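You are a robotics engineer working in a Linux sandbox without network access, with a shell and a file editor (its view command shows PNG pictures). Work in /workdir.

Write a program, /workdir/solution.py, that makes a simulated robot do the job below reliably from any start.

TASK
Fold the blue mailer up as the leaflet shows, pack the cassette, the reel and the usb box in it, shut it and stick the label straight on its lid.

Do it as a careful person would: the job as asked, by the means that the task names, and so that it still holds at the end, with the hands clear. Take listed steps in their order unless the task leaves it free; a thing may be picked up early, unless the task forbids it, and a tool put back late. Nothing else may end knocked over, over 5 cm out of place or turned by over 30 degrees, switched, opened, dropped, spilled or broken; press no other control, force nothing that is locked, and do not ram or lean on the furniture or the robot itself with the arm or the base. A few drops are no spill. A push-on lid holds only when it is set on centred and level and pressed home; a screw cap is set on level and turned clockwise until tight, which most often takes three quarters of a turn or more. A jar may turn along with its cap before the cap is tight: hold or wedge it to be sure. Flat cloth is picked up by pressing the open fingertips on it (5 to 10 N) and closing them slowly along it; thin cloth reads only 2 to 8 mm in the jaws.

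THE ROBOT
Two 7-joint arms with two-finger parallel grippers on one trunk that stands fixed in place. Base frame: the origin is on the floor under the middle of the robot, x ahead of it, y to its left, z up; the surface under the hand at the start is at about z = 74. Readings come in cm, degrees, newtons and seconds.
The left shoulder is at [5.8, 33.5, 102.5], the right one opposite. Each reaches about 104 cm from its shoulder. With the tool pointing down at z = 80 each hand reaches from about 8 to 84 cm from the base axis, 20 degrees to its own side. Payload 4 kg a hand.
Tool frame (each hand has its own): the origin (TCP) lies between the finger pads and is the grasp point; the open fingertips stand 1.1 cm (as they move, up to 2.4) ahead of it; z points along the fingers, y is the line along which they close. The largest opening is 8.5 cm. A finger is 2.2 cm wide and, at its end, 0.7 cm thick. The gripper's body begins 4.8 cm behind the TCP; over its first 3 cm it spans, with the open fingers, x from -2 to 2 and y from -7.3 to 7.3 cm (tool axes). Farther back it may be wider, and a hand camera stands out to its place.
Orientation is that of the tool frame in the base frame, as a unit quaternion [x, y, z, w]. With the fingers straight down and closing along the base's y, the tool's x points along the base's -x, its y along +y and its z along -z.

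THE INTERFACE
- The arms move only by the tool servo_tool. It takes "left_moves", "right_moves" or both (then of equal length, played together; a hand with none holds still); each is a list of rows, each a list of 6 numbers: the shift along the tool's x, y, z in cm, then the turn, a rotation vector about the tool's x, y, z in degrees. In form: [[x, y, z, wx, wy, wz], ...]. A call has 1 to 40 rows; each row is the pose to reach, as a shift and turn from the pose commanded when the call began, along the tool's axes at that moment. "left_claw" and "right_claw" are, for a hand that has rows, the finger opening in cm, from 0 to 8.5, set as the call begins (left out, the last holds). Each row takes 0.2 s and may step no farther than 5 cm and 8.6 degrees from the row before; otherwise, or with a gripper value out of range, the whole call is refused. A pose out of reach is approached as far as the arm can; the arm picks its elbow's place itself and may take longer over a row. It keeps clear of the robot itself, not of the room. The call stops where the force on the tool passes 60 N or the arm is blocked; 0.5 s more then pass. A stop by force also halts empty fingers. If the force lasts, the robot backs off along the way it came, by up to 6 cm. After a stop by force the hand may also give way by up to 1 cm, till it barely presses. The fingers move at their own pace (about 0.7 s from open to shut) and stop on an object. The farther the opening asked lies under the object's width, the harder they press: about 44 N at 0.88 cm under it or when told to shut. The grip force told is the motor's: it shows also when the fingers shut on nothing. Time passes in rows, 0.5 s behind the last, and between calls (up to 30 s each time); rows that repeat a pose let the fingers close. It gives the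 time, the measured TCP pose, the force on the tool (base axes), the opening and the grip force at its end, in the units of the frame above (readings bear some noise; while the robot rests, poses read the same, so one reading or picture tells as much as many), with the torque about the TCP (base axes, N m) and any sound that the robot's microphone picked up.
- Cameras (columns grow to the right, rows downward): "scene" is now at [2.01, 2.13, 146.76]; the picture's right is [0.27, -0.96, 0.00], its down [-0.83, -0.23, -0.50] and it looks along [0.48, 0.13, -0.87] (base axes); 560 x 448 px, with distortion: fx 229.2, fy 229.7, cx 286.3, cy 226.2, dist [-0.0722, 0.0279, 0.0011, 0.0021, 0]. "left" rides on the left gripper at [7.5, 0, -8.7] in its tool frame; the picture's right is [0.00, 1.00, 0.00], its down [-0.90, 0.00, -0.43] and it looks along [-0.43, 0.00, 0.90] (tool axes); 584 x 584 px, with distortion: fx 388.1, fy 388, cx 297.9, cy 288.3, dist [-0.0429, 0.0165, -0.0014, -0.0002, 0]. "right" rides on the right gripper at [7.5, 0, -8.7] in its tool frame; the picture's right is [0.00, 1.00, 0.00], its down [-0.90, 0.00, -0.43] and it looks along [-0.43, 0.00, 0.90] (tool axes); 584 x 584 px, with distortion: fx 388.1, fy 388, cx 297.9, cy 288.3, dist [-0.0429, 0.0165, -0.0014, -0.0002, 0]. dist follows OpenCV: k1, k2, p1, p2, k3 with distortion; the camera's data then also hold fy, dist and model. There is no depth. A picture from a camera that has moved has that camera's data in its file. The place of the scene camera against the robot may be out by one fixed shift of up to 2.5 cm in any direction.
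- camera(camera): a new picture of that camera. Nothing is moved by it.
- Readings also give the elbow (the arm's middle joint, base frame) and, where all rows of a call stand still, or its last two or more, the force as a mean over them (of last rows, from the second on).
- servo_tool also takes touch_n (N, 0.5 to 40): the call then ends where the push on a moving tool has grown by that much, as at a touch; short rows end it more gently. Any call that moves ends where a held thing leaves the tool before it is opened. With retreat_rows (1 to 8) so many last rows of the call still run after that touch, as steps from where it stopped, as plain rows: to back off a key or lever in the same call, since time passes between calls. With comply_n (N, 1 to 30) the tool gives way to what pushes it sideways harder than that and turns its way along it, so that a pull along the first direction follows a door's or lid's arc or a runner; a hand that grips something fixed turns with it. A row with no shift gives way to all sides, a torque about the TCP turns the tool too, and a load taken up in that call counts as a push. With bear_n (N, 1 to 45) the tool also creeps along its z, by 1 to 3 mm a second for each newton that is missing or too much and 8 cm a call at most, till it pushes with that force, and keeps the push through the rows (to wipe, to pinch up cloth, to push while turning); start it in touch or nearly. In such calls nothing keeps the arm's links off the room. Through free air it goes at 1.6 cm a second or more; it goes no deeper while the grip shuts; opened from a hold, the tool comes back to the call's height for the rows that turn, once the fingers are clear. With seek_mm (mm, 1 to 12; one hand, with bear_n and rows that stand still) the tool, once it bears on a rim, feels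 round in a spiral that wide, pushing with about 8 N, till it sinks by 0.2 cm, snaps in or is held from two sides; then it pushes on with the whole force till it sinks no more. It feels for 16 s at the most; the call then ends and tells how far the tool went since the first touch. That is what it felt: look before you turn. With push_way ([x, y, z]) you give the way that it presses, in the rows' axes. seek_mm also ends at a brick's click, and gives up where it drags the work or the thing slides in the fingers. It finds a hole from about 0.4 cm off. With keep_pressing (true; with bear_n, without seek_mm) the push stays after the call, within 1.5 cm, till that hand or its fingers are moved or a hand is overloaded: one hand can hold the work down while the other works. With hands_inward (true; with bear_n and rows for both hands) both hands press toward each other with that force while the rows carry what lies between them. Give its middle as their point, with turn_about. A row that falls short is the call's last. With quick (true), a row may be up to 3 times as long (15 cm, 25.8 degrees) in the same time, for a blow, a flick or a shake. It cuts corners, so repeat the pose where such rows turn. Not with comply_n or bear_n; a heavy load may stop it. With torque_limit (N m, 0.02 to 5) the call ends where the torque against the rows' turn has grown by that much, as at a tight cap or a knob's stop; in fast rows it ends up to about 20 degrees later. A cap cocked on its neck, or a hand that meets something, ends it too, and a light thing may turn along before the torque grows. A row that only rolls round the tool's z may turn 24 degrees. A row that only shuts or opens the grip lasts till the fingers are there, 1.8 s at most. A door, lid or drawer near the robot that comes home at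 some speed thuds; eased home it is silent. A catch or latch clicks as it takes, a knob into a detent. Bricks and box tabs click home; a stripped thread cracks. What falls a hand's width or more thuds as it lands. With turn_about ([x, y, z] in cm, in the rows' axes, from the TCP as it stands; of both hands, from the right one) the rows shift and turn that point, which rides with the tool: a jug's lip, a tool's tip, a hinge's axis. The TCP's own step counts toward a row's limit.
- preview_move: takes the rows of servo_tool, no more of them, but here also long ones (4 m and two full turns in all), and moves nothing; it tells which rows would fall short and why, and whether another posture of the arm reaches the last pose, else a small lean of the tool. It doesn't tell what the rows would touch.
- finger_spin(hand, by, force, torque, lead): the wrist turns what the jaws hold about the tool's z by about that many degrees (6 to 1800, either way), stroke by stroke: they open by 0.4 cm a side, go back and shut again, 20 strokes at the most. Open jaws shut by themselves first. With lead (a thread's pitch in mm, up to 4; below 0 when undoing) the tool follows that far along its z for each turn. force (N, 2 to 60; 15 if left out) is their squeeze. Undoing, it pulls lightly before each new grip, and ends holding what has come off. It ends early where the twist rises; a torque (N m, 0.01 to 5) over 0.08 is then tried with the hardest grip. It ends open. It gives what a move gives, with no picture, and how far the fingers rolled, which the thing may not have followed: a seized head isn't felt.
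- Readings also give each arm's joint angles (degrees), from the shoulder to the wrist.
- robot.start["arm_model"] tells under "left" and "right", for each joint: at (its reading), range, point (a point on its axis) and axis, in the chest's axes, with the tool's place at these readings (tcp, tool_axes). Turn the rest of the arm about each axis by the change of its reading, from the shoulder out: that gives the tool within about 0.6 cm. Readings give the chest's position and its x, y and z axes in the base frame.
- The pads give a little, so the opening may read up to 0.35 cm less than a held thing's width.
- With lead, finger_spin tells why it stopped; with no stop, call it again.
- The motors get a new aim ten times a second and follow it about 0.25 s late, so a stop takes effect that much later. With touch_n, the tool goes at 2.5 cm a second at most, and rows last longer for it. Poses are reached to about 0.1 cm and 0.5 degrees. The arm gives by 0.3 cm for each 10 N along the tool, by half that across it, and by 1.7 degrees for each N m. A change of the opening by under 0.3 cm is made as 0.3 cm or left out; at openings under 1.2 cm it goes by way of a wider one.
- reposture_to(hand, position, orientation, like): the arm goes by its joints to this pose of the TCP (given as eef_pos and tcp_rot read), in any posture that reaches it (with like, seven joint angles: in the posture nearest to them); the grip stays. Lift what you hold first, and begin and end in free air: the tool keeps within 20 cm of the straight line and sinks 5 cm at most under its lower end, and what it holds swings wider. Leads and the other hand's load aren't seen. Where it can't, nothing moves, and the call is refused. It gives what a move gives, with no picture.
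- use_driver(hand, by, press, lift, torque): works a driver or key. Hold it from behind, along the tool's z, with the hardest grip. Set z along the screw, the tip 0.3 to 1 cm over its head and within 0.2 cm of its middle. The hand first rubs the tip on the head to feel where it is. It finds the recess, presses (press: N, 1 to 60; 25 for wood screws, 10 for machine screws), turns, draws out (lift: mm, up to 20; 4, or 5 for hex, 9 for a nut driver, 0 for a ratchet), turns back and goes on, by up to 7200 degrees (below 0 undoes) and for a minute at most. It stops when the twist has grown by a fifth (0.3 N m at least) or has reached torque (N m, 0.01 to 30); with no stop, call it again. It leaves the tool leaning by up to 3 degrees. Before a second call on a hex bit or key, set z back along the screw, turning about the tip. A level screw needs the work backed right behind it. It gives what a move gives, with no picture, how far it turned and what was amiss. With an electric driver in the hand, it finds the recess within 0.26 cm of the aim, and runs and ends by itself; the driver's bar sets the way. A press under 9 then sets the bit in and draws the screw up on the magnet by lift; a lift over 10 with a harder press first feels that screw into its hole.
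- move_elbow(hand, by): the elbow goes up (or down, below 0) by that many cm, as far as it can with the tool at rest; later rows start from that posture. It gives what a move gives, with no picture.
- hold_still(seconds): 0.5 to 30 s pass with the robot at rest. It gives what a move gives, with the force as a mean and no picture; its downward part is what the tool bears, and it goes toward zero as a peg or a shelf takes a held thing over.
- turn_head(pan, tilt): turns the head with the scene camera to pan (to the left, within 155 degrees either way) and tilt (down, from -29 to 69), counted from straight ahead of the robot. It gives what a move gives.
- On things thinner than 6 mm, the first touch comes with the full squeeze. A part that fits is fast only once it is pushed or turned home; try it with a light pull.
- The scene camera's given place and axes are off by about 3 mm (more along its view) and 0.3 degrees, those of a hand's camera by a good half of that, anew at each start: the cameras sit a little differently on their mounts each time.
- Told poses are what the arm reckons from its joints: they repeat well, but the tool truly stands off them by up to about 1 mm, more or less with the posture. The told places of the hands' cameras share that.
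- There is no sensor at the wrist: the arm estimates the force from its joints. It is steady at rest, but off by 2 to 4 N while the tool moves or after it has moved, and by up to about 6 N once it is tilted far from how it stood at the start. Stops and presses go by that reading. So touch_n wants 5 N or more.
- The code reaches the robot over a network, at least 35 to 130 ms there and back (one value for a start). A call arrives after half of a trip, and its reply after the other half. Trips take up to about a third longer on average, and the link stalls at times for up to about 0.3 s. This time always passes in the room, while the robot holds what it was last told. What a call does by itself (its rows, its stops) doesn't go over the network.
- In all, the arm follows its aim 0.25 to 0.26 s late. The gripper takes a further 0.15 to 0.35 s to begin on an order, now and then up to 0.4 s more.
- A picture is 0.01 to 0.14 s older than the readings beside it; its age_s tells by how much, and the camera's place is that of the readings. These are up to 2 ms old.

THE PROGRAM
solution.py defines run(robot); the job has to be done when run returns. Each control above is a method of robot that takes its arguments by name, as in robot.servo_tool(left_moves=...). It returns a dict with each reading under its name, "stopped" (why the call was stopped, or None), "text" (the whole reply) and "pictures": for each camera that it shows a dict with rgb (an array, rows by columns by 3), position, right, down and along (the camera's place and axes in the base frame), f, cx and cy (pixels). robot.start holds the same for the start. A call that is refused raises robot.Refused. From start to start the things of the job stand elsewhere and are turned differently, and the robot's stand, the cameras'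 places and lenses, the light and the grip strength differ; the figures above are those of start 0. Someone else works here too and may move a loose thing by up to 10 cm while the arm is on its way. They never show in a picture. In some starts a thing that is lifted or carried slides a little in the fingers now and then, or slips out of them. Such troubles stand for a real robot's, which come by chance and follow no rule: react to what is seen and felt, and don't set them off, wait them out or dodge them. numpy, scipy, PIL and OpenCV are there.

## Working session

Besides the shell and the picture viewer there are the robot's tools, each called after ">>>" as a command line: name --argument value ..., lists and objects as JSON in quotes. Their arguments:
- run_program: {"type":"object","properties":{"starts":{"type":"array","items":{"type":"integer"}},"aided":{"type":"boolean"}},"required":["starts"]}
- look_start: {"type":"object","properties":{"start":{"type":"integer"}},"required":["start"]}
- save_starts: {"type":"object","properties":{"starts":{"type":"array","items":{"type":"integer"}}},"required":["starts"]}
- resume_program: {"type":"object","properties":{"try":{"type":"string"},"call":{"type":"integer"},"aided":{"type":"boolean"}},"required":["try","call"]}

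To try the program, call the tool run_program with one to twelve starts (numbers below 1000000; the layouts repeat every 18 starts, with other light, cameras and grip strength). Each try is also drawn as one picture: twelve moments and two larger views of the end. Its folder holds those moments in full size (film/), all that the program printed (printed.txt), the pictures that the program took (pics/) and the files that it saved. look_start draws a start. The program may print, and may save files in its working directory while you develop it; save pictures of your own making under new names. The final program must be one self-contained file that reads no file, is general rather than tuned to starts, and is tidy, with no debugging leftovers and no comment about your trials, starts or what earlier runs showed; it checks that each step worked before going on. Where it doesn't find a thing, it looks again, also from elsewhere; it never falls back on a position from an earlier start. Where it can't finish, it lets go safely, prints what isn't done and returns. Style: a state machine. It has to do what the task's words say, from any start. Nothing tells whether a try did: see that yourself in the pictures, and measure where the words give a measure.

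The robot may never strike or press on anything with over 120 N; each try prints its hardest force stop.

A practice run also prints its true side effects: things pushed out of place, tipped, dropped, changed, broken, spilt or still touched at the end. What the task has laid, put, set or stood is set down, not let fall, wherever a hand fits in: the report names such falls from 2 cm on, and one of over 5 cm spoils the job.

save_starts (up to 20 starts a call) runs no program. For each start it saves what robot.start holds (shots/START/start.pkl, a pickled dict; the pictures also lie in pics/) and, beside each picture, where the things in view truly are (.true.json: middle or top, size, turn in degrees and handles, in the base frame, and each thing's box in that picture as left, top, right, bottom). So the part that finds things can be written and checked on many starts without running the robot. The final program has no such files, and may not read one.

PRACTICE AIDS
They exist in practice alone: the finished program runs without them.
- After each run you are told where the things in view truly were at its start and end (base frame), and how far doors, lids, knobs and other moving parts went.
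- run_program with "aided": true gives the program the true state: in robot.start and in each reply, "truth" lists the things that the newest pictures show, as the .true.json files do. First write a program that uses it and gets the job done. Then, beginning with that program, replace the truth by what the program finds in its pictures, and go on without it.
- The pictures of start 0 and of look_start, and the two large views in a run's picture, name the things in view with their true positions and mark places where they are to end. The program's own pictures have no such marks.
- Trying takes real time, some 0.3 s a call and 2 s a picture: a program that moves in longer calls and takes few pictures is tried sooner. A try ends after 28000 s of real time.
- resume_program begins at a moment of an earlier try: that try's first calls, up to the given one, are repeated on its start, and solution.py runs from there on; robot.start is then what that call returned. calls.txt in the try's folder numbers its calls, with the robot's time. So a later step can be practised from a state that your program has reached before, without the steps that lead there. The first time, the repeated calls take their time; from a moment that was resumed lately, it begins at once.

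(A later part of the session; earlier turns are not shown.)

```bash
cd /workdir/src; cat h_job.py
```

```text
class Job(Worker):
    """The states. Each checks on the last look whether its step is done and then names the next; else it does the step and looks."""

    def survey(self):
        """find the mailer, the table and the label"""
        b = self.hands
        b.turn_head(3)
        self.go_home()
        scene = self.view('scene')
        M = search_mailer(scene, Mailer(50, 0, 0), np.arange(26, 76, 2.0), np.arange(-36, 32, 2.0), range(0, 360, 8), 1.6)
        M = search_mailer(scene, M, M.x + np.arange(-2, 2.1, 0.5), M.y + np.arange(-2, 2.1, 0.5), M.yaw + np.arange(-6, 7, 2), 0.6)
        rough, _ = fit_mailer([scene], M, {})
        views = []
        for hand, s in SIDE.items():
            for camera in 180, 90 * s:
                b.go(hand, viewing(hand, rough.point(*PIVOT), 35, (-6, -6 * s), camera), rest=1)
                views.append(self.view(hand))
            b.go(hand, b.raised(hand, 32), HOME[hand])
        M = search_mailer(views[0], rough, rough.x + np.arange(-4, 4.1, 0.5), rough.y + np.arange(-4, 4.1, 0.5), [rough.yaw], 0.6)
        M, _ = fit_mailer(views, M, {})
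        self.trims['scene'][:3] += scene.axes.T @ vec(M.x - rough.x, M.y - rough.y, 0)
        for _ in range(2):
            M, share = fit_mailer([scene] + views, M, {}, calibrate=True)
        if share < 0.7:
            raise Failed('the flat mailer was not found')
        self.mailer, self.table = M, Table(scene, M)
        self.places = self.table.places()
        return self.arrange,

    def arrange(self):
        """clear the items away and turn the blank square to the robot"""
        if len(self.items) < len(ITEMS):
            self.find_items()
            return self.arrange,
        if self.off_place(self.places[0], 1.0):
            path, hit = plan_slide(self.mailer, self.places[0], self.table, self.items)
        else:
            path, hit = pivot_of(self.mailer)[None], [name for name in self.items if name not in self.parked and self.in_the_way(name)]
        if hit:
            self.park(hit[0], path)
        elif len(path) > 1:
            self.slide(path)
        else:
            self.scene = None
            return self.open_up,
        return self.arrange,

    def in_the_way(self, name):
        """Whether the hands will work where an item lies, or won't get at it once the box stands."""
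        item = self.items[name]
        return work_gaps((self.mailer, self.places[1]), rim_of(name, *item)).min() < 0.2 or not best_grasp(name, *item, self.solids(name, self.places[1]), worst=20)

    def park(self, name, path):
        b = self.hands
        grasp = best_grasp(name, *self.items[name], self.solids(name)) or (0, 4, 0)
        solids = self.solids(name, self.places[1])
        for middle, yaw in parking_places(name, path, (mailer_at(path[-1]), self.places[1]), self.table, self.items):
            camera = best_grasp(name, middle, yaw, solids, grasp[1:2], (0,), 15)
            if camera:
                break
        else:
            raise Failed(f'there is no free place for the {name}')
        pitch, extra = self.take(name)
        p, R = holding(middle, camera[0], pitch, 0, name)
        start = b.aim['right']
        b.go('right', (start[0] + 3.5 * UP, start[1]), self.beside(start, 4), self.beside((p, R), 4), (p + 3.5 * UP, R), (p + (1 + extra) * UP, R), step=3)
        self.set_down((p + extra * UP, R))
        b.go('right', (p - 12 * R[:, 2], R))
        self.items[name] = middle, yaw
        self.parked = self.parked | {name} if len(path) == 1 else set()
        self.go_home()
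        self.scene = self.view('scene')

    def slide(self, path):
        """Moves the flat blank along as much of the path as the hands reach, caged by a fingertip in two opposite nooks."""
        b = self.hands
        count, nook = stroke(path)

        def fingers(hand, pivot, z, out=0.0):
            M, at = mailer_at(pivot), SIDE[hand] * nook
            return M.tip_at(*(at + out * np.sign(at))[:2], z, M.tool(0, 0, -90 * np.sign(at[1])))
        first, last = path[0], path[count - 1]
        b.both(*[[b.raised(h, 22), fingers(h, first, 22, 0.8), fingers(h, first, 1.5, 0.8), fingers(h, first, 0.4, 0.8), fingers(h, first, -0.2, 0.8)] for h in SIDE], (0, 0), rest=2)
        z = {hand: self.floor(hand) - 0.12 for hand in SIDE}
        b.both(*[[fingers(h, first, z[h], 0.8)] + [fingers(h, pivot, z[h]) for pivot in path[:count]] for h in SIDE], step=10, rest=1)
        b.both(*[[fingers(h, last, z[h], 0.5), fingers(h, last, 3, 0.5), fingers(h, last, 18)] for h in SIDE])
        self.items = {name: item for name, item in self.items.items() if not rides(self.mailer, item[0])}
        self.mailer = mailer_at(last)
        self.look()

    def open_up(self):
        """get the lid and the front wall off the table"""
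        b, M = self.hands, self.mailer
        if M.folds['back'] > 6 and M.folds['front'] > 12:
            return self.back_wall,
        self.expected = {'front': 22, 'base': 11, 'back': 11}
        far, near, R = M.tool(8, 0, 90), M.tool(0, 0), M.tool(0, -ramp(M.x, (43, 47), (22, 30)))
        flat = M.folded({'front': 0, 'back': 0})
        b.both([M.tip_at(-6, -13, 15, near), M.tip_at(-2.6, -14.2, 5, near)], [M.tip_at(14, 6, 20, far), M.tip_at(-2.6, 9, 8, far)])
        self.hold('right', -2.6, 9, far, 28, (0, -5))
        if M.folds['back'] <= 6:
            edge = lambda a: flat.folded({'base': a}).edge_push('front', -2.6, -12.12, (1, 0), near, 0.05)
            self.pry('left', edge, M.way(0, 1), 12, (1, 2, 3.5, 5.5, 8, 11, 15, 20, 25, 30, 36, 42))
            b.go('left', M.tip_at(-2.6, -12, 12, near))
        arc = lambda a: flat.folded({'front': a}).edge_push('front', -3.5, -12.12, (1, 0), R, 2.0)
        b.go('left', M.tip_at(-3.5, -15, 9, near), M.tip_at(-3.5, -15, 4, R), M.tip_at(-3.5, -14, 0.2, R), arc(28), step=3)
        self.let_go('right', M.tip_at(-2.6, 9, 4, far), M.tip_at(4, 1, 4, far))
        self.hold('right', 4, 0, far)
        b.go('left', *map(arc, (35, 42, 52)), rest=3)
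        b.go('left', arc(38), M.tip_at(-3.5, -16, 3, R), M.tip_at(-6, -15, 10, R))
        self.let_go('right', M.tip_at(6, 0, 12, far))
        self.look()
        return self.open_up,

    def behind_lid(self, hand):
        """The way from beside the box to behind its standing lid."""
        M, s = self.mailer, SIDE[hand]
        return [M.tip_at(22 * s, 0, 17, M.tool(30 * s, 0, -90 - 90 * s)), M.tip_at(22 * s, 8, 15, M.tool(40 * s, 10, 90)), M.tip_at(19 * s, 16, 14, M.tool(55 * s, 20, 90))]

    def back_wall(self):
        """fold the back wall up"""
        b, M = self.hands, self.mailer
        now = M.folds['back']
        if now > 80:
            return self.front_wall,
        self.expected = {'base': 0, 'back': 92, 'lid': -20, 'left back ear': -43, 'right back ear': -43}
        tilt = ramp(self.table.far - M.x, (30, 37), (-33, -5))

        def raise_lid(a):
            R = M.tool(ramp(a, (20, 70), (40, 50)), ramp(a, (20, 80), (tilt, 16)), 90)
            return M.folded({'back': a, 'lid': 0, 'tuck': 0}).edge_push('tuck', 7.8, 24.5, (0, 1), R, 2.0)

        def push_lid(a, height=5.4):
            R = M.tool(ramp(a, (112, 140), (50, 15)), ramp(a, (90, 120, 140), (20, 8, 12)), 90)
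            return M.folded({'back': a, 'lid': -max(0, a - 128) * 1.1}).face_push('back', ramp(a, (112, 140), (6.5, 3.5)), 5.65 + height, R)
        holder = M.tool(-10, -41)
        if now < 50:
            start = raise_lid(now - 3)
            b.go('right', M.tip_at(17, 12, 20, start[1]), (start[0] + M.way(5, 0, 8), start[1]), (start[0] + M.way(5, 0, 0), start[1]))
            sweep = [*map(raise_lid, np.arange(now - 3, 81, 6)), push_lid(86, 17), push_lid(90, 13)]
        else:
            b.go('right', *self.behind_lid('right'))
            sweep = [push_lid(now - 25, 13), push_lid(now, 13), push_lid(90, 13)]
        self.hold('left', -4, -3.3, holder, via=[M.tip_at(-6, -4, 9, holder), M.tip_at(-4, -3.3, 4, holder)])
        b.go('right', *sweep, push_lid(94, 10), push_lid(102, 9), push_lid(110, 7), *map(push_lid, (116, 124, 130, 135, 140, 145, 150, 155, 160, 165)))
        b.wait(3)
        b.go('right', push_lid(171), push_lid(177))
        b.wait(9)
        p, R = push_lid(78, 9)
        b.go('right', *map(push_lid, (165, 150, 135, 120)), push_lid(105, 6), push_lid(92, 7), (p, R), (p + M.way(3, 5, 2), R), *self.behind_lid('right')[::-1])
        self.let_go('left', M.tip_at(-4, -3.3, 4, holder), M.tip_at(-8, -5, 12, holder))
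        self.look()
        return self.back_wall,

    def front_wall(self):
        """fold the front wall up"""
        b, M = self.hands, self.mailer
        now = M.folds['front']
        if now > 80:
            return self.ear, 'left', 'front'
        self.expected = {'front': 90, 'left front ear': -43, 'right front ear': -43}
        holder, low = M.tool(16, -14), M.tool(0, -18)
        self.hold('right', 4.2, 2.4, holder, 25, via=[M.tip_at(6, -2, 14, holder), M.tip_at(4.2, 2, 3, holder)])

        def arc(a):
            return M.folded({'front': a}).edge_push('front', -6.3, -12.12, (1, 0), M.tool(-ramp(a, (30, 90), (0, 10)), -ramp(a, (90, 125), (18, 5))), 1.4)
        b.go('left', M.tip_at(-8, -14.5, 12, low), M.tip_at(-6, -14.5, 5, low), M.tip_at(-6, -14.5, 0.2 + now / 20 * (now > 35), low), *map(arc, [*np.linspace(now + 2, 130, 11), *range(135, 166, 5)]))
        b.wait(3)
        b.go('left', arc(171))
        b.wait(6)
        b.go('left', *map(arc, (160, 150, 135, 115, 95, 75)), M.tip_at(-6, -12, 8, low), M.tip_at(-14, -10, 14, low))
        self.let_go('right', M.tip_at(4.2, 1.5, 6, holder), M.tip_at(7, -2, 14, holder))
        self.look()
        return self.front_wall,

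    def ear(self, hand, wall):
        """fold the ears in"""
        b, M, s = self.hands, self.mailer, SIDE[hand]
        ear = f'{hand} {wall} ear'
        now = M.folds[ear]
        if now > 76:
            return (self.ear, hand, 'back') if wall == 'front' else (self.ear, 'right', 'front') if hand == 'left' else (self.square, 'right')

        self.expected = {ear: 88}

        def arc(a, gap=0.0):
            if wall == 'back':
                R = M.tool(s * ramp(a, (10, 60, 90, 150), (48, 38, 30, 22)), ramp(a, (0, 60, 150), (-13, -10, -14)), -90 - s * ramp(a, (0, 60), (45, 0)))
                x, y = ramp(a, (10, 60), (13.4, 12.8)), ramp(a, (10, 60), (9, 8.4))
            else:
                R = M.tool(s * ramp(a, (0, 90), (8, 20)), ramp(a, (100, 150), (0, 6)))
                x, y = ramp(a, (20, 60), (13.2, 12.8)), -8.4
            return M.folded({ear: a}).face_push(ear, s * x, y, R, gap)
        self.hold_tray(other(hand))
        p, R = arc(now, 1.5)
        b.go(hand, M.tip_at(20 * s, -2, 14, R), (p + M.way(5 * s, 0, 6), R), (p + M.way(2.2 * s, 0, 0.5), R), (p, R), *map(arc, np.arange(now + 6, 148, 13)), arc(154))
        b.wait(5)
        b.go(hand, *map(arc, (140, 125, 105, 85, 70)), M.tip_at(16 * s, 0, 4, M.tool(30 * s, -5)), M.tip_at(18 * s, -3, 14, M.tool(30 * s, -5)))
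        self.leave_tray(other(hand))
        self.look()
        return self.ear, hand, wall

    def square(self, side):
        """stand the front and back walls square"""
        b, M = self.hands, self.mailer
        if min(M.folds['back'], M.folds['front']) > 87.5:
            return self.pry_side, side
        self.expected = {'back': 91, 'front': 90, 'lid': -10}
        self.hold_tray('left')
        if M.folds['back'] <= 89:
            R = M.tool(55, 22, 90)
            push = lambda a, gap=0.0: M.folded({'back': 81 + a / 3, 'lid': -21 + a}).face_push('lid', 6, 20, R, gap)
            clear = M.face_push('lid', 6, 20, R, 2)
            b.go('right', *self.behind_lid('right'), clear, push(10), push(18), push(26), rest=3)
            b.go('right', push(15), push(0, 2), *self.behind_lid('right')[::-1])
        if M.folds['front'] <= 89:
            R = M.tool(28, -4)
            push = lambda a, gap=0.0: M.folded({'front': a}).face_push('front', 7.6, -10.9, R, gap)
            b.go('right', M.tip_at(18, -7, 14, R), M.tip_at(14, -9, 8, R), push(M.folds['front'] - 3, 1.5), push(85), push(93), rest=2)
            b.go('right', push(80, 1.5), M.tip_at(16, -8, 10, R))
        self.leave_tray('left')
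        self.look()
        return self.square, side

    def pry_side(self, hand):
        """get a side wall off the table"""
        b, M, s = self.hands, self.mailer, SIDE[hand]
        outer, top, inner = (f'{hand} {name}' for name in ('outer', 'top', 'inner'))
        if M.point(22.7 * s, 0, 0, inner)[2] > TABLE + 1.4:
            return self.raise_side, hand
        self.expected = {top: 4, inner: 16}
        self.hold_tray(other(hand))
        R = M.tool(0, 0, 90 + 90 * s)
        b.go(hand, M.tip_at(23 * s, -3, 15, M.tool(0, 0)), M.tip_at(24.5 * s, 0, 10, M.tool(0, 0, -90 - 45 * s)), M.tip_at(24.5 * s, 0, 3, R))
        self.pry(hand, lambda g: M.folded({outer: 0, top: g / 2, inner: g / 2}).edge_push(inner, 22.7 * s, 0, (0, s), R, 0.05), M.way(-s, 0), 11, (2, 5, 9, 14, 21, 28, 36, 44, 52))
        b.go(hand, M.tip_at(25 * s, 0, 6, R), M.tip_at(23 * s, -3, 14, M.tool(0, 0)))
        self.leave_tray(other(hand))
        self.look()
        return self.pry_side, hand

    def raise_side(self, hand):
        """fold a side wall up"""
        b, M, s = self.hands, self.mailer, SIDE[hand]
        outer, top, inner = (f'{hand} {name}' for name in ('outer', 'top', 'inner'))
        if M.folds[outer] > 25:
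            return self.roll_side, hand
        self.expected = {outer: 37, top: 4, inner: 18}

        def up(a, overlap=2.0):
            return M.folded({outer: a, top: a / 6, inner: 18 + min(a / 2, 15)}).edge_push(inner, 22.7 * s, 0, (0, s), M.tool(s * ramp(a, (10, 60), (35, 50)), 0), overlap)
        self.hold_tray(other(hand))
        R = up(0)[1]
        b.go(hand, M.tip_at(25 * s, 0, 14, R), M.tip_at(25 * s, 0, 5, R), M.tip_at(24 * s, 0, 0.25, R), up(0, 1.4), up(4, 1.5), up(9, 1.7), *map(up, range(16, 73, 8)), rest=5)
        b.go(hand, up(55), up(38), M.tip_at(22 * s, 0, 8, M.tool(55 * s, 0)), M.tip_at(22 * s, -2, 15, M.tool(40 * s, 0)))
        self.leave_tray(other(hand))
        self.look()
        return self.raise_side, hand

    def roll_side(self, hand):
        """roll an inner wall over till its tabs click"""
        b, M, s = self.hands, self.mailer, SIDE[hand]
        outer, top, inner = (f'{hand} {name}' for name in ('outer', 'top', 'inner'))
        if M.folds[outer] > 82 and M.folds[top] + M.folds[inner] > 168:
            locked = {name: 90 for name in (outer, top, inner, f'{hand} back ear', f'{hand} front ear')}
            self.mailer = M.folded(locked)
            self.fixed |= {*locked, *('front', 'back') * (hand == 'left')}
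            return (self.make_room,) if hand == 'right' else (self.pack,)
        self.expected = {outer: 90, top: 90, inner: 90}
        bent = lambda a, g: M.folded({outer: a, top: min(g / 2, 72), inner: g - min(g / 2, 72)})

        def push(a, g, gap=0.0):
            R = turn(M.way(0, 1), 55 * s) @ M.tool(0, -10)
            y = np.sign(R[:, 1] @ M.way(-s, 0)) * (3.6 + ramp(a + g, (120, 145), (0.7, 0)))
            return bent(a, g).face_push(inner, 21.2 * s, 2.2, R, gap, tip=vec(0, y, tip_length(7.2)))

        def pinch(g, reach, height, tilt):
            S = bent(90, g)
            span = S.point((16.5 + reach) * s, 0, 0, inner) - S.point((9.32 + height) * s, 0, 0, outer)
            lean = math.degrees(math.atan2(max(span[2], 0), span @ M.way(-s, 0))) if g < 150 else 0
            R = turn(M.way(0, 1), s * lean) @ M.tool(0, -tilt)
            w = abs(span @ R[:, 1])
            return S.face_push(outer, (9.32 + height) * s, 2.2, R, tip=vec(0, np.sign(R[:, 1] @ M.way(s, 0)) * w / 2, tip_length(w))), w
        self.hold_tray(other(hand))
        now = M.folds[outer], M.folds[top] + M.folds[inner]
        p, R = push(*now, 2)
        b.go(hand, (p + M.way(2 * s, -2, 10), R), (p + M.way(0.7 * s, 0, 3), R), claw=7.2)
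        b.go(hand, (p, R), *[push(a, g) for a, g in (now, (48, 30), (60, 40), (74, 48), (87, 55)) if a >= min(now[0], 87)])
        for g in 52, 65, 80, 95, 110, 125, 140, 155, 168:
            pose, w = pinch(g, ramp(g, (52, 140), (2.8, 4.7)), ramp(g, (110, 125, 140, 168), (4.2, 4, 3.2, 2.3)), ramp(g, (110, 125, 140, 155), (10, 14, 22, 33)))
            b.go(hand, pose, claw=w, rest=1)
            if g == 140:
                self.leave_tray(other(hand))
        (p, R), _ = pinch(180, 4.7, 2.2, 33)
        p = p + M.way(-0.2 * s, 0)
        down = lambda force: b.pushing(hand, (vec(p[0], p[1], TABLE + 3.4 + 0.4 * (not force)), R), -force * UP)
        b.heard = ''
        b.go(hand, (p, R), claw=1.5, rest=2)
        for force in 22, 32, 40, 40:
            b.go(hand, down(0), claw=0.3, rest=4)
            b.go(hand, down(0), claw=1.4, rest=3)
            b.go(hand, down(12), down(force), rest=4)
            if 'click' in b.heard:
                break
        b.go(hand, (p, R), claw=2.5 if 'click' in b.heard else 7, rest=3)
        b.go(hand, (p - 8 * R[:, 2] + 2 * UP, R), (p - 8 * R[:, 2] + M.way(8 * s, 0, 8), R))
        self.look()
        return self.roll_side, hand

    def make_room(self):
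        """move the tray so that the left hand gets at its side"""
        if not self.off_place(self.places[1], 1.6):
            return self.square, 'left'
        self.shift('right', self.places[1].folded(self.mailer.folds))
        return self.make_room,

    def pack(self):
        """pack the cassette, the reel and the usb box"""
        b, M = self.hands, self.mailer
        todo = [name for name in PACKING if name not in self.packed]
        if not todo:
            return self.tuck,
        name = todo[0]
        if name not in self.items or not self.scene:
            self.find_items()
            self.packed += [name for name in todo if name not in self.items and self.in_box(name)]
            return self.pack,
        x, layer = PACKING[name]
        pitch, extra = self.take(name)
        middle = M.point(x, 0.35, CARD + (layer + 1) * ITEM_HEIGHT + extra)
        p, R = holding(middle, M.yaw - 90, pitch, 0, name)
        start, over = b.aim['right'], (vec(*p[:2], TABLE + 11) + M.way(0, -pitch / 12), R)
        b.go('right', (start[0] + 3.5 * UP, start[1]), self.beside(start, 4), self.beside(over, 5), self.beside(over, 9.6), over, step=3)
        self.set_down((p, R), 2.2)
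        self.packed.append(name)
        if name == 'usb box':
            R = M.tool(0, -4)
            b.go('right', M.tip_at(x, 0.35, 3.2, R))
            b.go('right', M.tip_at(1.2, 0.35, 3.2, R), claw=0, rest=3)
            b.go('right', M.tip_at(1.2, 0.35, 1, R), M.tip_at(-1.7, 0.35, 1, R), M.tip_at(-0.7, 0.35, 1, R), step=1.5)
        b.go('right', (b.aim['right'][0] - 9 * R[:, 2], R))
        self.look()
        return self.pack,

    def tuck(self):
        """fold the lid's tuck flap"""
        b, M = self.hands, self.mailer
        now = M.folds['tuck']
        if now > 52:
            return self.wing, 'right'
        self.expected = {'tuck': 64}

        def pinch(a, out=0.0):
            S = M.folded({'tuck': a})
            P = S.frame('tuck')[0]
            R = facing(-P[:, 0] * math.cos(0.4) - P[:, 1] * math.sin(0.4), P[:, 1])
            return S.point(5.2, 25.3, CARD / 2, 'tuck') - (tip_length(0.3) + out) * R[:, 2], R
        self.grip_wall('left')
        b.go('right', M.tip_at(18, 2, 20, M.tool(40, 0, 180)), pinch(now, 6), pinch(now), claw=3.5)
        b.go('right', pinch(now), claw=0, rest=3)
        b.go('right', *map(pinch, np.arange(now + 7, 110, 7)), pinch(110))
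        b.wait(5)
        b.go('right', *map(pinch, np.linspace(110, 68, 6)))
        b.go('right', pinch(68), claw=2.5, rest=3)
        b.go('right', pinch(68, 6), pinch(68, 11))
        self.leave_wall('left')
        self.look()
        return self.tuck,

    def wing(self, hand):
        """fold the lid's wings"""
        b, M, s = self.hands, self.mailer, SIDE[hand]
        wing = f'{hand} wing'
        now = M.folds[wing]
        if now > 92:
            return (self.wing, 'left') if hand == 'right' else (self.shut,)
        self.expected = {wing: 101}
        out, up, front = (M.frame('lid')[0] * (s, 1, 1)).T
        R = facing(-0.8 * out - 0.3 * front - 0.52 * up, up)
        y = np.sign(R[:, 1] @ front)

        def sweep(a, reach, w, gap=0.0):
            S = M.folded({wing: a})
            n = R.T @ S.frame(wing)[0][:, 2]
            return S.face_push(wing, (8.18 + reach) * s, 18.2, R, gap + 1.1 * abs(n[0]), tip=vec(0, y * (w / 2 + 0.7 * (n[1] * y > 0)), tip_length(w)))
        away = lambda p: (p + 12 * out + 9 * front + 3 * UP, M.tool(40 * s, 0, 90 + 90 * s))
        self.grip_wall(other(hand))
        p, _ = sweep(now, 4.6, 5.6, 2.5 if now < 45 else 1)
        b.go(hand, away(p), (p + 3.5 * out + UP, R), (p, R), claw=5.6)
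        b.go(hand, *[sweep(a, ramp(a, (45, 100), (4.6, 4.2)), 5.6) for a in np.arange(now, 108, 14)], sweep(114, 4.2, 5.6))
        closing = [(128, 3.8, 4), (143, 3.4, 2.4), (158, 3.2, 1.3)]
        for a, reach, w in closing:
            b.go(hand, sweep(a, reach, w), claw=w, rest=1)
        b.wait(6)
        for a, reach, w in closing[1::-1]:
            b.go(hand, sweep(a, reach, w), claw=w)
        p, _ = sweep(90, 4.2, 5.6)
        b.go(hand, sweep(110, 4.2, 5.6), (p, R), (p + 5 * out, R), away(p), claw=5.6)
        self.leave_wall(other(hand))
        self.look()
        return self.wing, hand

    def shut(self):
        """shut the lid with its flaps inside"""
        b, M = self.hands, self.mailer
        now = M.folds['lid']
        if now + M.folds['back'] > 177:
            return self.fetch_label,
        self.expected = {'lid': 90, 'tuck': 88}

        def straddle(lid, up=0.0):
            S = M.folded({'lid': lid, 'tuck': ramp(lid, (35, 53), (107, 123))})
            R = M.tool(0, -ramp(lid, (-12, 30, 60), (-7, 8, 22)), 180)
            across = R[:, 1] * np.sign(R[:, 1] @ M.way(0, -1))
            back, fore = S.frame('lid')[0], S.frame('tuck')[0]
            a, c = (S.point(0, 23.06, CARD / 2, 'lid') - P[:, 2] * CARD / 2 for P in (back, fore))
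            down = np.linalg.lstsq(np.array([back[:, 1], fore[:, 1]]).T, 4.7 * across - (c - a), rcond=None)[0][0]
            return a - down * back[:, 1] + across * 4.7 / 2 - (tip_length(4.7) + up) * R[:, 2], R

        def push(lid, w):
            R = M.tool(0, -ramp(lid, (65, 85), (22, 0)), 180)
            return M.folded({'lid': lid}).face_push('lid', 0, 19.4, R, tip=vec(0, np.sign(R[:, 1] @ M.way(0, 1)) * w / 2, tip_length(w)))
        R = M.tool(-38, 24, 90)
        stop = lambda gap, z=2.5: (M.point(0, 5.8 + gap, z) - R @ corner(R, M.way(0, -1)), R)
        around = [M.tip_at(-20, 0, 20, M.tool(-25, 0, 0)), M.tip_at(-15, 10, 17, M.tool(-35, 15, 70)), M.tip_at(-7, 11, 9, R), stop(3.5, 4), stop(1.5)]
        p, Rp = straddle(now - 3, 5.5)
        b.go('right', (p + M.way(14, -3, 2), M.tool(15, 0, 180)), (p, Rp), straddle(now - 3, 3), claw=4.7)
        b.go('right', straddle(now - 3), step=1)
        b.go('right', *map(straddle, np.arange(now + 2, 33, 5)), straddle(max(now, 35)))
        b.go('left', *around)
        b.go('left', stop(-0.1), step=1, rest=1)
        for lid in 41, 49, 54, 58, 62, 66:
            b.go('right', straddle(lid))
        b.go('right', push(66, 5.8), claw=5.8, rest=2)
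        b.go('right', push(69, 5.8), push(72, 5.8))
        b.go('right', push(72, 7), claw=7, rest=2)
        b.go('right', *[push(lid, 7) for lid in (76, 80, 83, 86, 90, 92)], b.pushing('right', push(92, 7), -10 * UP), rest=1)
        b.wait(6)
        p, Rp = push(90, 7)
        b.go('right', (p + 5 * UP, Rp), (p + M.way(10, 0, 12), Rp))
        b.go('left', *around[::-1])
        self.look()
        return self.shut,

    def by_feeder(self):
        return label_grip(vec(48, max(self.mailer.y + 8, 0), TABLE + 19), -85, self.skew)

    def fetch_label(self):
        """take the label off the feeder"""
        b = self.hands
        self.go_home()
        found = self.table.label_place(self.view('scene')) or self.table.label
        if not found:
            raise Failed('the label was not found')
        b.go('left', viewing('left', found[0], 34, (0, -8), -135), rest=1)
        middle, yaw, score = fit_slab([self.view('left')], LABEL, 0, found[0], 3, found[1] + np.arange(-15, 16, 5))
        if score < 0.45:
            raise Failed('the label was not seen on the feeder')
        self.skew = float(np.clip(-100 - yaw, -8, 0))
        grip = lambda up, out=0.0: label_grip(middle + up * UP, yaw, self.skew, out=out)
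        b.both([b.raised('left', 32), HOME['left']], [self.by_feeder(), grip(10, 4.5), grip(0.4, 4.5)], (0, 2.6))
        b.go('right', grip(0.4), step=2, rest=1)
        b.go('right', grip(0.7), claw=0, rest=5)
        b.go('right', grip(8), step=0.7)
        b.go('right', grip(10), self.by_feeder(), step=2, rest=1)
        if fit_slab([self.view('scene')], LABEL, 0, middle, 0.6, [yaw])[2] > 0.3:
            raise Failed('the label stayed on the feeder')
        return self.lay_label,

    def label_on_lid(self, height):
        """How far the left hand's camera sees the label, this high over the lid, shifted and turned from where it belongs."""
        M, view = self.mailer, self.view('left')
        goal = M.point(*LABEL_AT) + height * UP
        middle, yaw, score = fit_slab([view], LABEL, 0, goal, 3, M.yaw + np.arange(-24, 25, 4))
        inside = middle + along_outline(0.8 * LABEL, 1)[0] @ turn(UP, yaw)[:, :2].T
        if score < 0.25 or view.plan(view.blue, inside).mean() > 0.25:
            raise Failed('the label is not seen on the lid')
        return middle - goal, yaw - M.yaw

    def over_label(self):
        return viewing('left', self.mailer.point(*LABEL_AT), 26, (-6, 10), -120)

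    def lay_label(self):
        """lay the label straight on the lid"""
        b, M = self.hands, self.mailer
        middle, yaw = M.point(*LABEL_AT), M.yaw
        grip = lambda up, roll=0.0, out=0.0: label_grip(middle + (1 + up) * UP, yaw, self.skew, roll, out)
        b.both([self.over_label()], [grip(9), grip(9, 14)], step=3, rest=3)
        for last in False, False, True:
            b.go('right', grip(6, 14), step=2)
            b.go('right', grip(1, 14), grip(0.4, 7), grip(0), step=0.6, rest=2)
            off, turned = self.label_on_lid(0.65)
            if last or (np.linalg.norm(off) < 0.35 and abs(turned) < 2):
                break
            b.go('right', grip(1, 14), grip(6, 14), step=1)
            middle, yaw = middle - off, yaw - turned
        R = M.tool(-20, 5, 0)
        on = M.tip_at(1, 0.5, LABEL_AT[2], R)
        b.go('left', (on[0] + 8 * UP, R), (on[0] + 2 * UP, R))
        b.press('left', on, -UP, 10)
        b.go('right', grip(0.4), claw=1.2, rest=5)
        b.go('right', grip(0.4, 0, 5), step=0.7)
        b.go('right', grip(10, 0, 8))
        self.let_go('left', (on[0] + 10 * UP, R))
        self.look()
        return self.rub_label,

    def rub_label(self):
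        """rub the label down"""
        b, M = self.hands, self.mailer
        left, right, (x, _, z) = M.tool(-35, 0), M.tool(35, 0), LABEL_AT
        on = M.tip_at(-6.5, 0, z, left)
        b.go('left', (on[0] + 8 * UP, left), (on[0] + UP, left))
        z += (b.press('left', on, -UP, 16) - on[0])[2]
        for y in 0, 1.8, -1.8, 3.5, -3.5:
            start, end = (M.tip_at(x + dx, y, z, right) for dx in (-4.3, 4.6))
            b.go('right', (start[0] + 2 * UP, right))
            b.go('right', start, *[b.pushing('right', pose, -8 * UP) for pose in (start, start, end, end)], step=1.2)
            b.go('right', (end[0] + 2 * UP, right))
        b.go('right', b.raised('right', 16))
        self.let_go('left', (on[0] + 10 * UP, left))
        self.expected = {'lid': 90}
        self.look()
        return self.finish,

    def finish(self):
        """check the lid and the label, and stand clear"""
        M = self.mailer
        if M.folds['lid'] + M.folds['back'] < 175:
            return self.rub_label,
        self.hands.go('left', self.over_label(), rest=1)
        off, turned = self.label_on_lid(0)
        self.go_home()
        if np.linalg.norm(off) > 1 or abs(turned) > 5:
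            print('Not done: the label does not lie straight in its place on the lid.')
        return None

    def recover(self, state):
        """get the hands clear and find the mailer again"""
        self.back_off()
        self.go_home()
        if self.mailer:
            self.look()
        return state


def run(robot):
    job = Job(robot)
    state, visits = (job.survey,), Counter()
    while state:
        step, *args = state
        visits[state] += 1
        if visits[state] > (16 if step in (job.arrange, job.pack) else 7):
            print(f'Not done: could not {step.__doc__}; the steps after it were left out.')
            return
        try:
            state = step(*args)
        except (Failed, robot.Refused) as trouble:
            print(f'Trying to {step.__doc__}: {trouble}')
            if step != job.recover:
                state = job.recover, state
```

```bash
cd /workdir/src; cat c_mailer.py d_sight.py
```

```text
CARD = 0.3


def mailer_panels():
    """The blank as name: (parent, point on the crease, its axis, outline). X runs along the box, Y toward the lid."""
    def strip(x, y0, y1):
        return [(-x, y0), (x, y0), (x, y1), (-x, y1)]
    tuck = [(7.8, 23.06), (7.8, 26.6), (7.5, 27.75), (6.65, 28.6), (5.5, 28.9)]
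    panels = {'base': (None, (0, 5.65), (-1, 0), strip(9.32, -5.65, 5.65)),
              'front': ('base', (0, -5.65), (-1, 0), strip(9.1, -12.12, -5.65)),
              'back': ('base', (0, 5.65), (1, 0), strip(9.1, 5.65, 12.14)),
              'lid': ('back', (0, 12.14), (1, 0), strip(8.18, 12.14, 23.06)),
              'tuck': ('lid', (0, 23.06), (1, 0), tuck + [(-x, y) for x, y in tuck[::-1]])}
    ear = [(9.0, 6.0), (14.2, 6.0), (14.2, 10.35), (11.7, 11.75), (9.0, 11.9)]
    sides = {'outer': ('base', [(9.32, -5.8), (15.83, -5.8), (15.83, 5.8), (9.32, 5.8)]),
             'top': ('outer', [(15.83, -5.35), (16.5, -5.35), (16.5, 5.35), (15.83, 5.35)]),
             'inner': ('top', [(16.5, -5.33), (22.7, -5.05), (22.7, 5.05), (16.5, 5.33)]),
             'back ear': ('back', ear),
             'front ear': ('front', [(x, -y) for x, y in ear]),
             'wing': ('lid', [(8.18, 12.3), (9.6, 12.7), (11.0, 13.65), (12.4, 15.1), (13.75, 17.05), (13.75, 20.4), (8.18, 22.35)])}
    for hand, s in SIDE.items():
        for name, (parent, outline) in sides.items():
            panels[f'{hand} {name}'] = (f'{hand} {parent}' if parent in sides else parent, (s * outline[0][0], 0), (0, -s),
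                                        [(s * x, y) for x, y in outline])
    return {name: (parent, vec(*at, CARD / 2), vec(*axis, 0), np.array(outline, float))
            for name, (parent, at, axis, outline) in panels.items()}


PANELS = mailer_panels()


class Mailer:
    """Where the mailer lies and how far each crease is folded."""

    def __init__(self, x, y, yaw, folds=None):
        self.x, self.y, self.yaw = x, y, yaw
        self.folds = {name: 0.0 for name in PANELS}
        self.folds.update(folds or {})
        self.known = None

    def folded(self, folds):
        return Mailer(self.x, self.y, self.yaw, {**self.folds, **folds})

    def frames(self):
        """For each panel, the axes and origin that take a point of the flat blank to where the panel now has it."""
        if self.known is None:
            done = {None: (turn(UP, self.yaw), vec(self.x, self.y, TABLE))}
            for name, (parent, at, axis, _) in PANELS.items():
                (R0, t0), R = done[parent], turn(axis, self.folds[name])
                done[name] = R0 @ R, t0 + R0 @ (at - R @ at)
            self.known = tuple(map(np.array, zip(*list(done.values())[1:])))
        return self.known

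    def frame(self, panel='base'):
        return tuple(part[list(PANELS).index(panel)] for part in self.frames())

    def point(self, x, y, z=0.0, panel='base'):
        R, t = self.frame(panel)
        return R @ vec(x, y, z) + t

    def tool(self, lean_x, lean_y, camera=-90):
        return turn(UP, self.yaw) @ tool(lean_x, lean_y, camera)

    def tip_at(self, x, y, z, R, opening=0.0):
        """The pose with the lowest point of the fingertips at this place of the mailer's frame."""
        return self.point(x, y, z) - R @ corner(R, -UP, opening), R

    def way(self, x, y, z=0.0):
        return turn(UP, self.yaw) @ vec(x, y, z)

    def face_push(self, panel, x, y, R, gap=0.0, tip=None):
        """The pose in which the fingertips touch the panel's outer face at this point of the blank."""
        if tip is None:
            tip = corner(R, self.frame(panel)[0][:, 2])
        return self.point(x, y, -gap, panel) - R @ tip, R

    def edge_push(self, panel, x, y, along, R, overlap, gap=0.0, opening=0.0):
        """The pose in which the panel's edge lies on the side of the shut fingers, this far up from their tips.

        Where the tips would then pass through the panel, they touch its face instead."""
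        P = self.frame(panel)[0]
        edge, inward, z = self.point(x, y, 0, panel), P[:, 2], R[:, 2]
        outward = P @ vec(along[1], -along[0], 0)
        toward = unit(np.cross(P @ vec(*along, 0), z))
        toward *= np.sign(toward @ (inward - outward))
        depth = z @ inward
        if depth > 0:
            z, toward = unit(z - depth * inward), inward
        p = edge + overlap * z - gap * toward - R @ corner(R, toward, opening)
        sunk = TABLE - 0.05 - (p + R @ corner(R, -UP, opening))[2]
        return p + max(sunk, 0) / R[2, 2] * R[:, 2], R


class View:
    """One picture, with its camera and the balls that stand for the arms at that moment."""

    def __init__(self, camera, picture, balls, trims):
        self.camera, self.balls, self.trims = camera, balls, trims
        self.rgb = cv2.GaussianBlur(picture['rgb'].astype(np.float32), (0, 0), 0.6)
        red, blue = self.rgb[..., 0], self.rgb[..., 2]
        self.blue = np.clip(((blue - red) / (blue + red + 25) - 0.15) / 0.2, 0, 1)
        self.told = vec(*picture['position'])
        self.axes = np.array([picture['right'], picture['down'], picture['along']], float).T
        self.focal = vec(picture['f'], picture.get('fy', picture['f']))
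        self.middle = vec(picture['cx'], picture['cy'])
        self.dist = picture.get('dist', [0] * 5)

    @property
    def eye(self):
        return self.told + self.axes @ self.trims[self.camera][:3]

    def rays(self, points):
        d = (points - self.eye) @ (self.axes @ turn(self.trims[self.camera][3:6], 1))
        return np.clip(d[..., :2] / np.maximum(d[..., 2:], 0.1), -2, 2)

    def pixels(self, points):
        x, y = np.moveaxis(self.rays(points), -1, 0)
        k1, k2, p1, p2, k3 = self.dist
        r = x * x + y * y
        bent = np.stack([x * k + 2 * p1 * x * y + p2 * (r + 2 * x * x), y * k + p1 * (r + 2 * y * y) + 2 * p2 * x * y], -1)
        return bent * self.focal + self.middle

    def shows(self, points):
        """Which points lie in the picture with no part of the robot before them."""
        uv = self.pixels(points)
        inside = ((uv > 5) & (uv < vec(*self.blue.shape[::-1]) - 6)).all(-1)
        if self.camera != 'scene':
            inside &= self.rays(points)[..., 1] < 0.06
        d, c = points - self.eye, self.balls[:, :3] - self.eye
        length = np.linalg.norm(d, axis=-1, keepdims=True)
        along = d / length @ c.T
        nearest = np.clip(along, 0, length)
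        return inside & ((c * c).sum(1) - 2 * along * nearest + nearest ** 2 > self.balls[:, 3] ** 2).all(-1)

    def plan(self, image, grid):
        """The image as it falls on these points."""
        return sample(image, self.pixels(grid))


def sample(image, uv):
    flat = uv.reshape(-1, uv.shape[-2], 2).astype(np.float32)
    parts = [cv2.remap(image, flat[k:k + 30000], None, cv2.INTER_LINEAR) for k in range(0, len(flat), 30000)]
    return np.concatenate(parts).reshape(uv.shape[:-1] + image.shape[2:])


def along_outline(outline, spacing):
    """Evenly spread points of a convex outline and the outward normals there."""
    points, normals = [], []
    for a, b in zip(outline, np.roll(outline, -1, 0)):
        n = max(1, round(np.linalg.norm(b - a) / spacing))
        normal = unit((b[1] - a[1], a[0] - b[0]))
        points += [a + (b - a) * (k + 0.5) / n for k in range(n)]
        normals += [normal * np.sign(normal @ (a - outline.mean(0)))] * n
    return np.array(points), np.array(normals)


def depth_in(outline, points):
    """How far points lie inside a convex outline (below 0: outside)."""
    at, normals = along_outline(outline, 1e3)
    return ((at * normals).sum(1) - points[..., :2] @ normals.T).min(-1)


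def mailer_edges():
    """Points along all the panels' borders: panel, place, outward normal, and the crease they lie on ('' for none)."""
    rows = []
    for k, (name, (_, _, _, outline)) in enumerate(PANELS.items()):
        for p, n in zip(*along_outline(outline, 0.8)):
            crease = ''
            for part, (parent, _, _, shape) in PANELS.items():
                if (parent == name or part == PANELS[name][0]) and depth_in(shape, p + 0.15 * n) > 0:
                    crease = part if parent == name else name
            rows.append((k, (*p, 0), (*n, 0), crease))
    return tuple(map(np.array, zip(*rows)))


EDGE_PANEL, EDGE_AT, EDGE_OUT, EDGE_CREASE = mailer_edges()


def covered(frames, eye, points, slack):
    """Whether a panel lies on the way from the eye to each point, at least this far before it."""
    hit = np.zeros(len(points), bool)
    length = np.linalg.norm(points - eye, axis=1)
    for (R, t), (_, _, _, outline) in zip(zip(*frames), PANELS.values()):
        a, d = (eye - t) @ R, (points - eye) @ R
        k = (CARD / 2 - a[2]) / np.where(abs(d[:, 2]) < 1e-6, 1e-6, d[:, 2])
        hit |= (k > 0) & ((1 - k) * length > slack) & (depth_in(outline, a + k[:, None] * d) > -0.12)
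    return hit


class Contour:
    """The edges of the mailer that a view should show."""

    def __init__(self, mailer, view):
        self.view = view
        frames = mailer.frames()
        R = frames[0][EDGE_PANEL]
        turned = lambda v: np.einsum('nij,nj->ni', R, v)
        middle = turned(EDGE_AT + (0, 0, CARD / 2)) + frames[1][EDGE_PANEL]
        sight = middle - view.eye
        reach = np.linalg.norm(sight, axis=1)
        tangent = turned(np.cross(UP, EDGE_OUT))
        across = np.cross(tangent, sight / reach[:, None])
        size = np.linalg.norm(across, axis=1)
        across *= (np.sign((across * turned(EDGE_OUT)).sum(1)) / np.maximum(size, 1e-6))[:, None]
        face = CARD / 2 * (1 + np.sign((across * R[:, :, 2]).sum(1)))
        points = middle + (face - CARD / 2)[:, None] * R[:, :, 2]
        bent = np.array([not c or abs(mailer.folds[c]) > 35 for c in EDGE_CREASE])
        rim = ~covered(frames, view.eye, points + 0.45 * across, -1e3)
        keep = (size > 0.25) & (bent | rim) & view.shows(points) & ~covered(frames, view.eye, points + 0.15 * across, 0.7)
        self.panel, self.local = EDGE_PANEL[keep], (EDGE_AT + face[:, None] * UP)[keep]
        self.points, self.across, self.rim, self.size = points[keep], across[keep], rim[keep], size[keep]
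        self.uv = view.pixels(self.points)
        step = (view.pixels(self.points + 0.1 * self.across) - self.uv) * 10
        line = view.pixels(self.points + 0.1 * tangent[keep]) - self.uv
        normal = line[:, ::-1] * (1, -1) / np.linalg.norm(line, axis=1, keepdims=True)
        scale = (step * normal).sum(1)
        self.normal, self.scale = normal * np.sign(scale)[:, None], abs(scale)

    def shifts(self, mailer):
        """How far, in cm across the line of sight, each edge point would move with the mailer standing so."""
        R, t = mailer.frames()
        uv = self.view.pixels(np.einsum('nij,nj->ni', R[self.panel], self.local) + t[self.panel])
        return ((uv - self.uv) * self.normal).sum(1) / self.scale + self.view.trims[self.view.camera][6]

    def measure(self, reach):
        """Where the picture has each edge, in cm outward, and how much that counts."""
        pitch = 0.12 if self.view.camera == 'scene' else 0.05
        n, side = round(reach / pitch), 5
        s = np.arange(-n - side, n + side + 1) * pitch
        uv = self.uv[:, None] + s[:, None] * (self.normal * self.scale[:, None])[:, None]
        rgb, blue = sample(self.view.rgb, uv), sample(self.view.blue, uv)
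        at = lambda a, k: a[:, side + k:a.shape[1] - side + k]
        slope = np.linalg.norm(rgb[:, 3:] - rgb[:, :-3], axis=2)
        before, here, after = (slope[:, side - 2 + k:side - 1 + k + 2 * n] + slope[:, side - 1 + k:side + k + 2 * n] for k in (-1, 0, 1))
        contrast = np.linalg.norm(at(rgb, 3) - at(rgb, -3), axis=2) / (np.maximum(at(rgb, 3), at(rgb, -3)).max(2) + 30)
        inner = np.maximum(at(blue, -side), at(blue, -3))
        worth = np.where(self.rim[:, None], 1 - at(blue, side), 0.4) * inner * np.clip(contrast / 0.3, 0, 1) ** 2
        worth *= (here >= before) & (here > after)
        places = s[side:-side] + pitch * np.clip((after - before) / (4 * here - 2 * before - 2 * after + 1e-6), -0.5, 0.5)
        best = (worth * np.exp(-0.5 * (places / (0.6 * reach)) ** 2)).argmax(1)
        rows = np.arange(len(best))
        return places[rows, best], worth[rows, best] * self.size


def fit_mailer(views, mailer, loose, spread=(1.0, 1.0, 3.0), calibrate=False):
    """Fits the mailer's place and the folds named in loose (name: spread) to the edges in the views.

    With calibrate, the cameras' trims are fitted too. Returns the mailer and the share of its outline that was found."""
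    trims = views[0].trims
    cameras = sorted({v.camera for v in views}) if calibrate else []
    first = np.concatenate([(mailer.x, mailer.y, mailer.yaw), [mailer.folds[n] for n in loose], np.zeros(7 * len(cameras))])
    sigma = np.concatenate([spread, list(loose.values()), *[TRIM_SPREAD[c] for c in cameras]])
    x = np.concatenate([first[:3 + len(loose)], *[trims[c] for c in cameras]])

    def state(x):
        trims.update(zip(cameras, x[3 + len(loose):].reshape(-1, 7)))
        return Mailer(*x[:3], {**mailer.folds, **dict(zip(loose, x[3:]))})
    for reach in (1.6, 1.2, 0.8, 0.6, 0.45, 0.35):
        contours = [Contour(state(x), v) for v in views]
        found, worth = map(np.concatenate, zip(*[c.measure(reach) for c in contours]))
        rim = np.concatenate([c.rim for c in contours])
        noise = np.concatenate([np.full(len(c.rim), 0.5 if c.view.camera == 'scene' else 0.3) for c in contours])
        shifts = lambda m: np.concatenate([c.shifts(m) for c in contours])
        now = shifts(state(x))
        J = np.array([(shifts(state(x + 0.01 * e)) - now) / 0.01 for e in np.eye(len(x))]).T
        dx = np.zeros(len(x))
        for _ in range(5):
            miss = found - now - J @ dx
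            w = worth * (rim | (reach < 1)) / noise ** 2 / (1 + (miss / (0.35 * reach)) ** 2)
            dx = np.linalg.solve(J.T * w @ J + np.diag(sigma ** -2.0), J.T @ (w * (found - now)) + (first - x) / sigma ** 2)
        x = x + dx
    return state(x), float(np.mean(((worth > 0.15) & (abs(miss) < 0.25))[rim])) if rim.any() else 0.0


def search_mailer(view, mailer, xs, ys, yaws, margin):
    """The place among these at which the mailer's outline best parts blue from not blue."""
    best = -np.inf, mailer
    shifts = np.stack(np.meshgrid(xs - mailer.x, ys - mailer.y, [0.0], indexing='ij'), -1).reshape(-1, 1, 3)
    for yaw in yaws:
        c = Contour(Mailer(mailer.x, mailer.y, yaw, mailer.folds), view)
        some = np.flatnonzero(c.rim)[::2]
        if len(some) > 10:
            inner, outer = (view.plan(view.blue, c.points[some] + k * c.across[some] + shifts) for k in (-margin, margin))
            score = (inner - outer).mean(1)
            if score.max() > best[0]:
                dx, dy, _ = shifts[score.argmax(), 0]
                best = score.max(), Mailer(mailer.x + dx, mailer.y + dy, yaw, mailer.folds)
    return best[1]


def agreement(views, mailer):
    """How well the edges in the views bear out the mailer standing so."""
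    total = 0
    for contour in (Contour(mailer, view) for view in views):
        found, worth = contour.measure(0.8)
        apart = np.linalg.norm(contour.uv[:, None] - contour.uv, axis=2) / contour.scale
        crowd = np.exp(-(apart / 0.6) ** 2).sum(1)
        total += ((worth * np.exp(-(found / 0.6) ** 2) - np.where(contour.rim, 0.35, 0.04)) / crowd).sum()
    return total


def find_mailer(views, before, expected, fixed):
    """The mailer as the views show it, after a step that may have moved it and should have given the expected folds."""
    def best(tries, likeliest):
        return max(tries, key=lambda m: agreement(views, m) + (m is likeliest))

    def fit(m):
        loose = {name: 12.0 if name in expected else 4.0 for name, fold in m.folds.items() if name in expected or (abs(fold) > 3 and name not in fixed)}
        return fit_mailer(views, m, loose)
    mailer = before.folded(expected)
    for reach in 5, 16:
        steps = np.linspace(-reach, reach, 21)
        near = search_mailer(views[0], mailer, mailer.x + steps, mailer.y + steps, mailer.yaw + 3 * steps[::1 + (reach < 10)], reach / 8)
        mailer = best([mailer, fit_mailer(views, near, {})[0]], mailer)
        if expected:
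            part = lambda k: mailer.folded({name: before.folds[name] + k * (a - before.folds[name]) for name, a in expected.items()})
            mailer = best([mailer, *map(part, np.arange(0, 1, 0.06))], mailer)
        mailer, share = fit(mailer)
        for name, a in expected.items():
            angles = np.arange(min(a, before.folds[name]) - 12, max(a, before.folds[name]) + 24, 6)
            other_way = best([mailer] + [mailer.folded({name: angle}) for angle in angles], mailer)
            if other_way is not mailer:
                mailer, share = fit(other_way)
        if share > 0.6:
            return mailer
    raise Failed('the mailer was not found')


TRIM_SPREAD = {'scene': (1.5, 1.5, 1.5, 0.3, 0.3, 0.3, 0.1), **{h: (0.17, 0.17, 0.25, 0.17, 0.17, 0.17, 0.03) for h in SIDE}}
```

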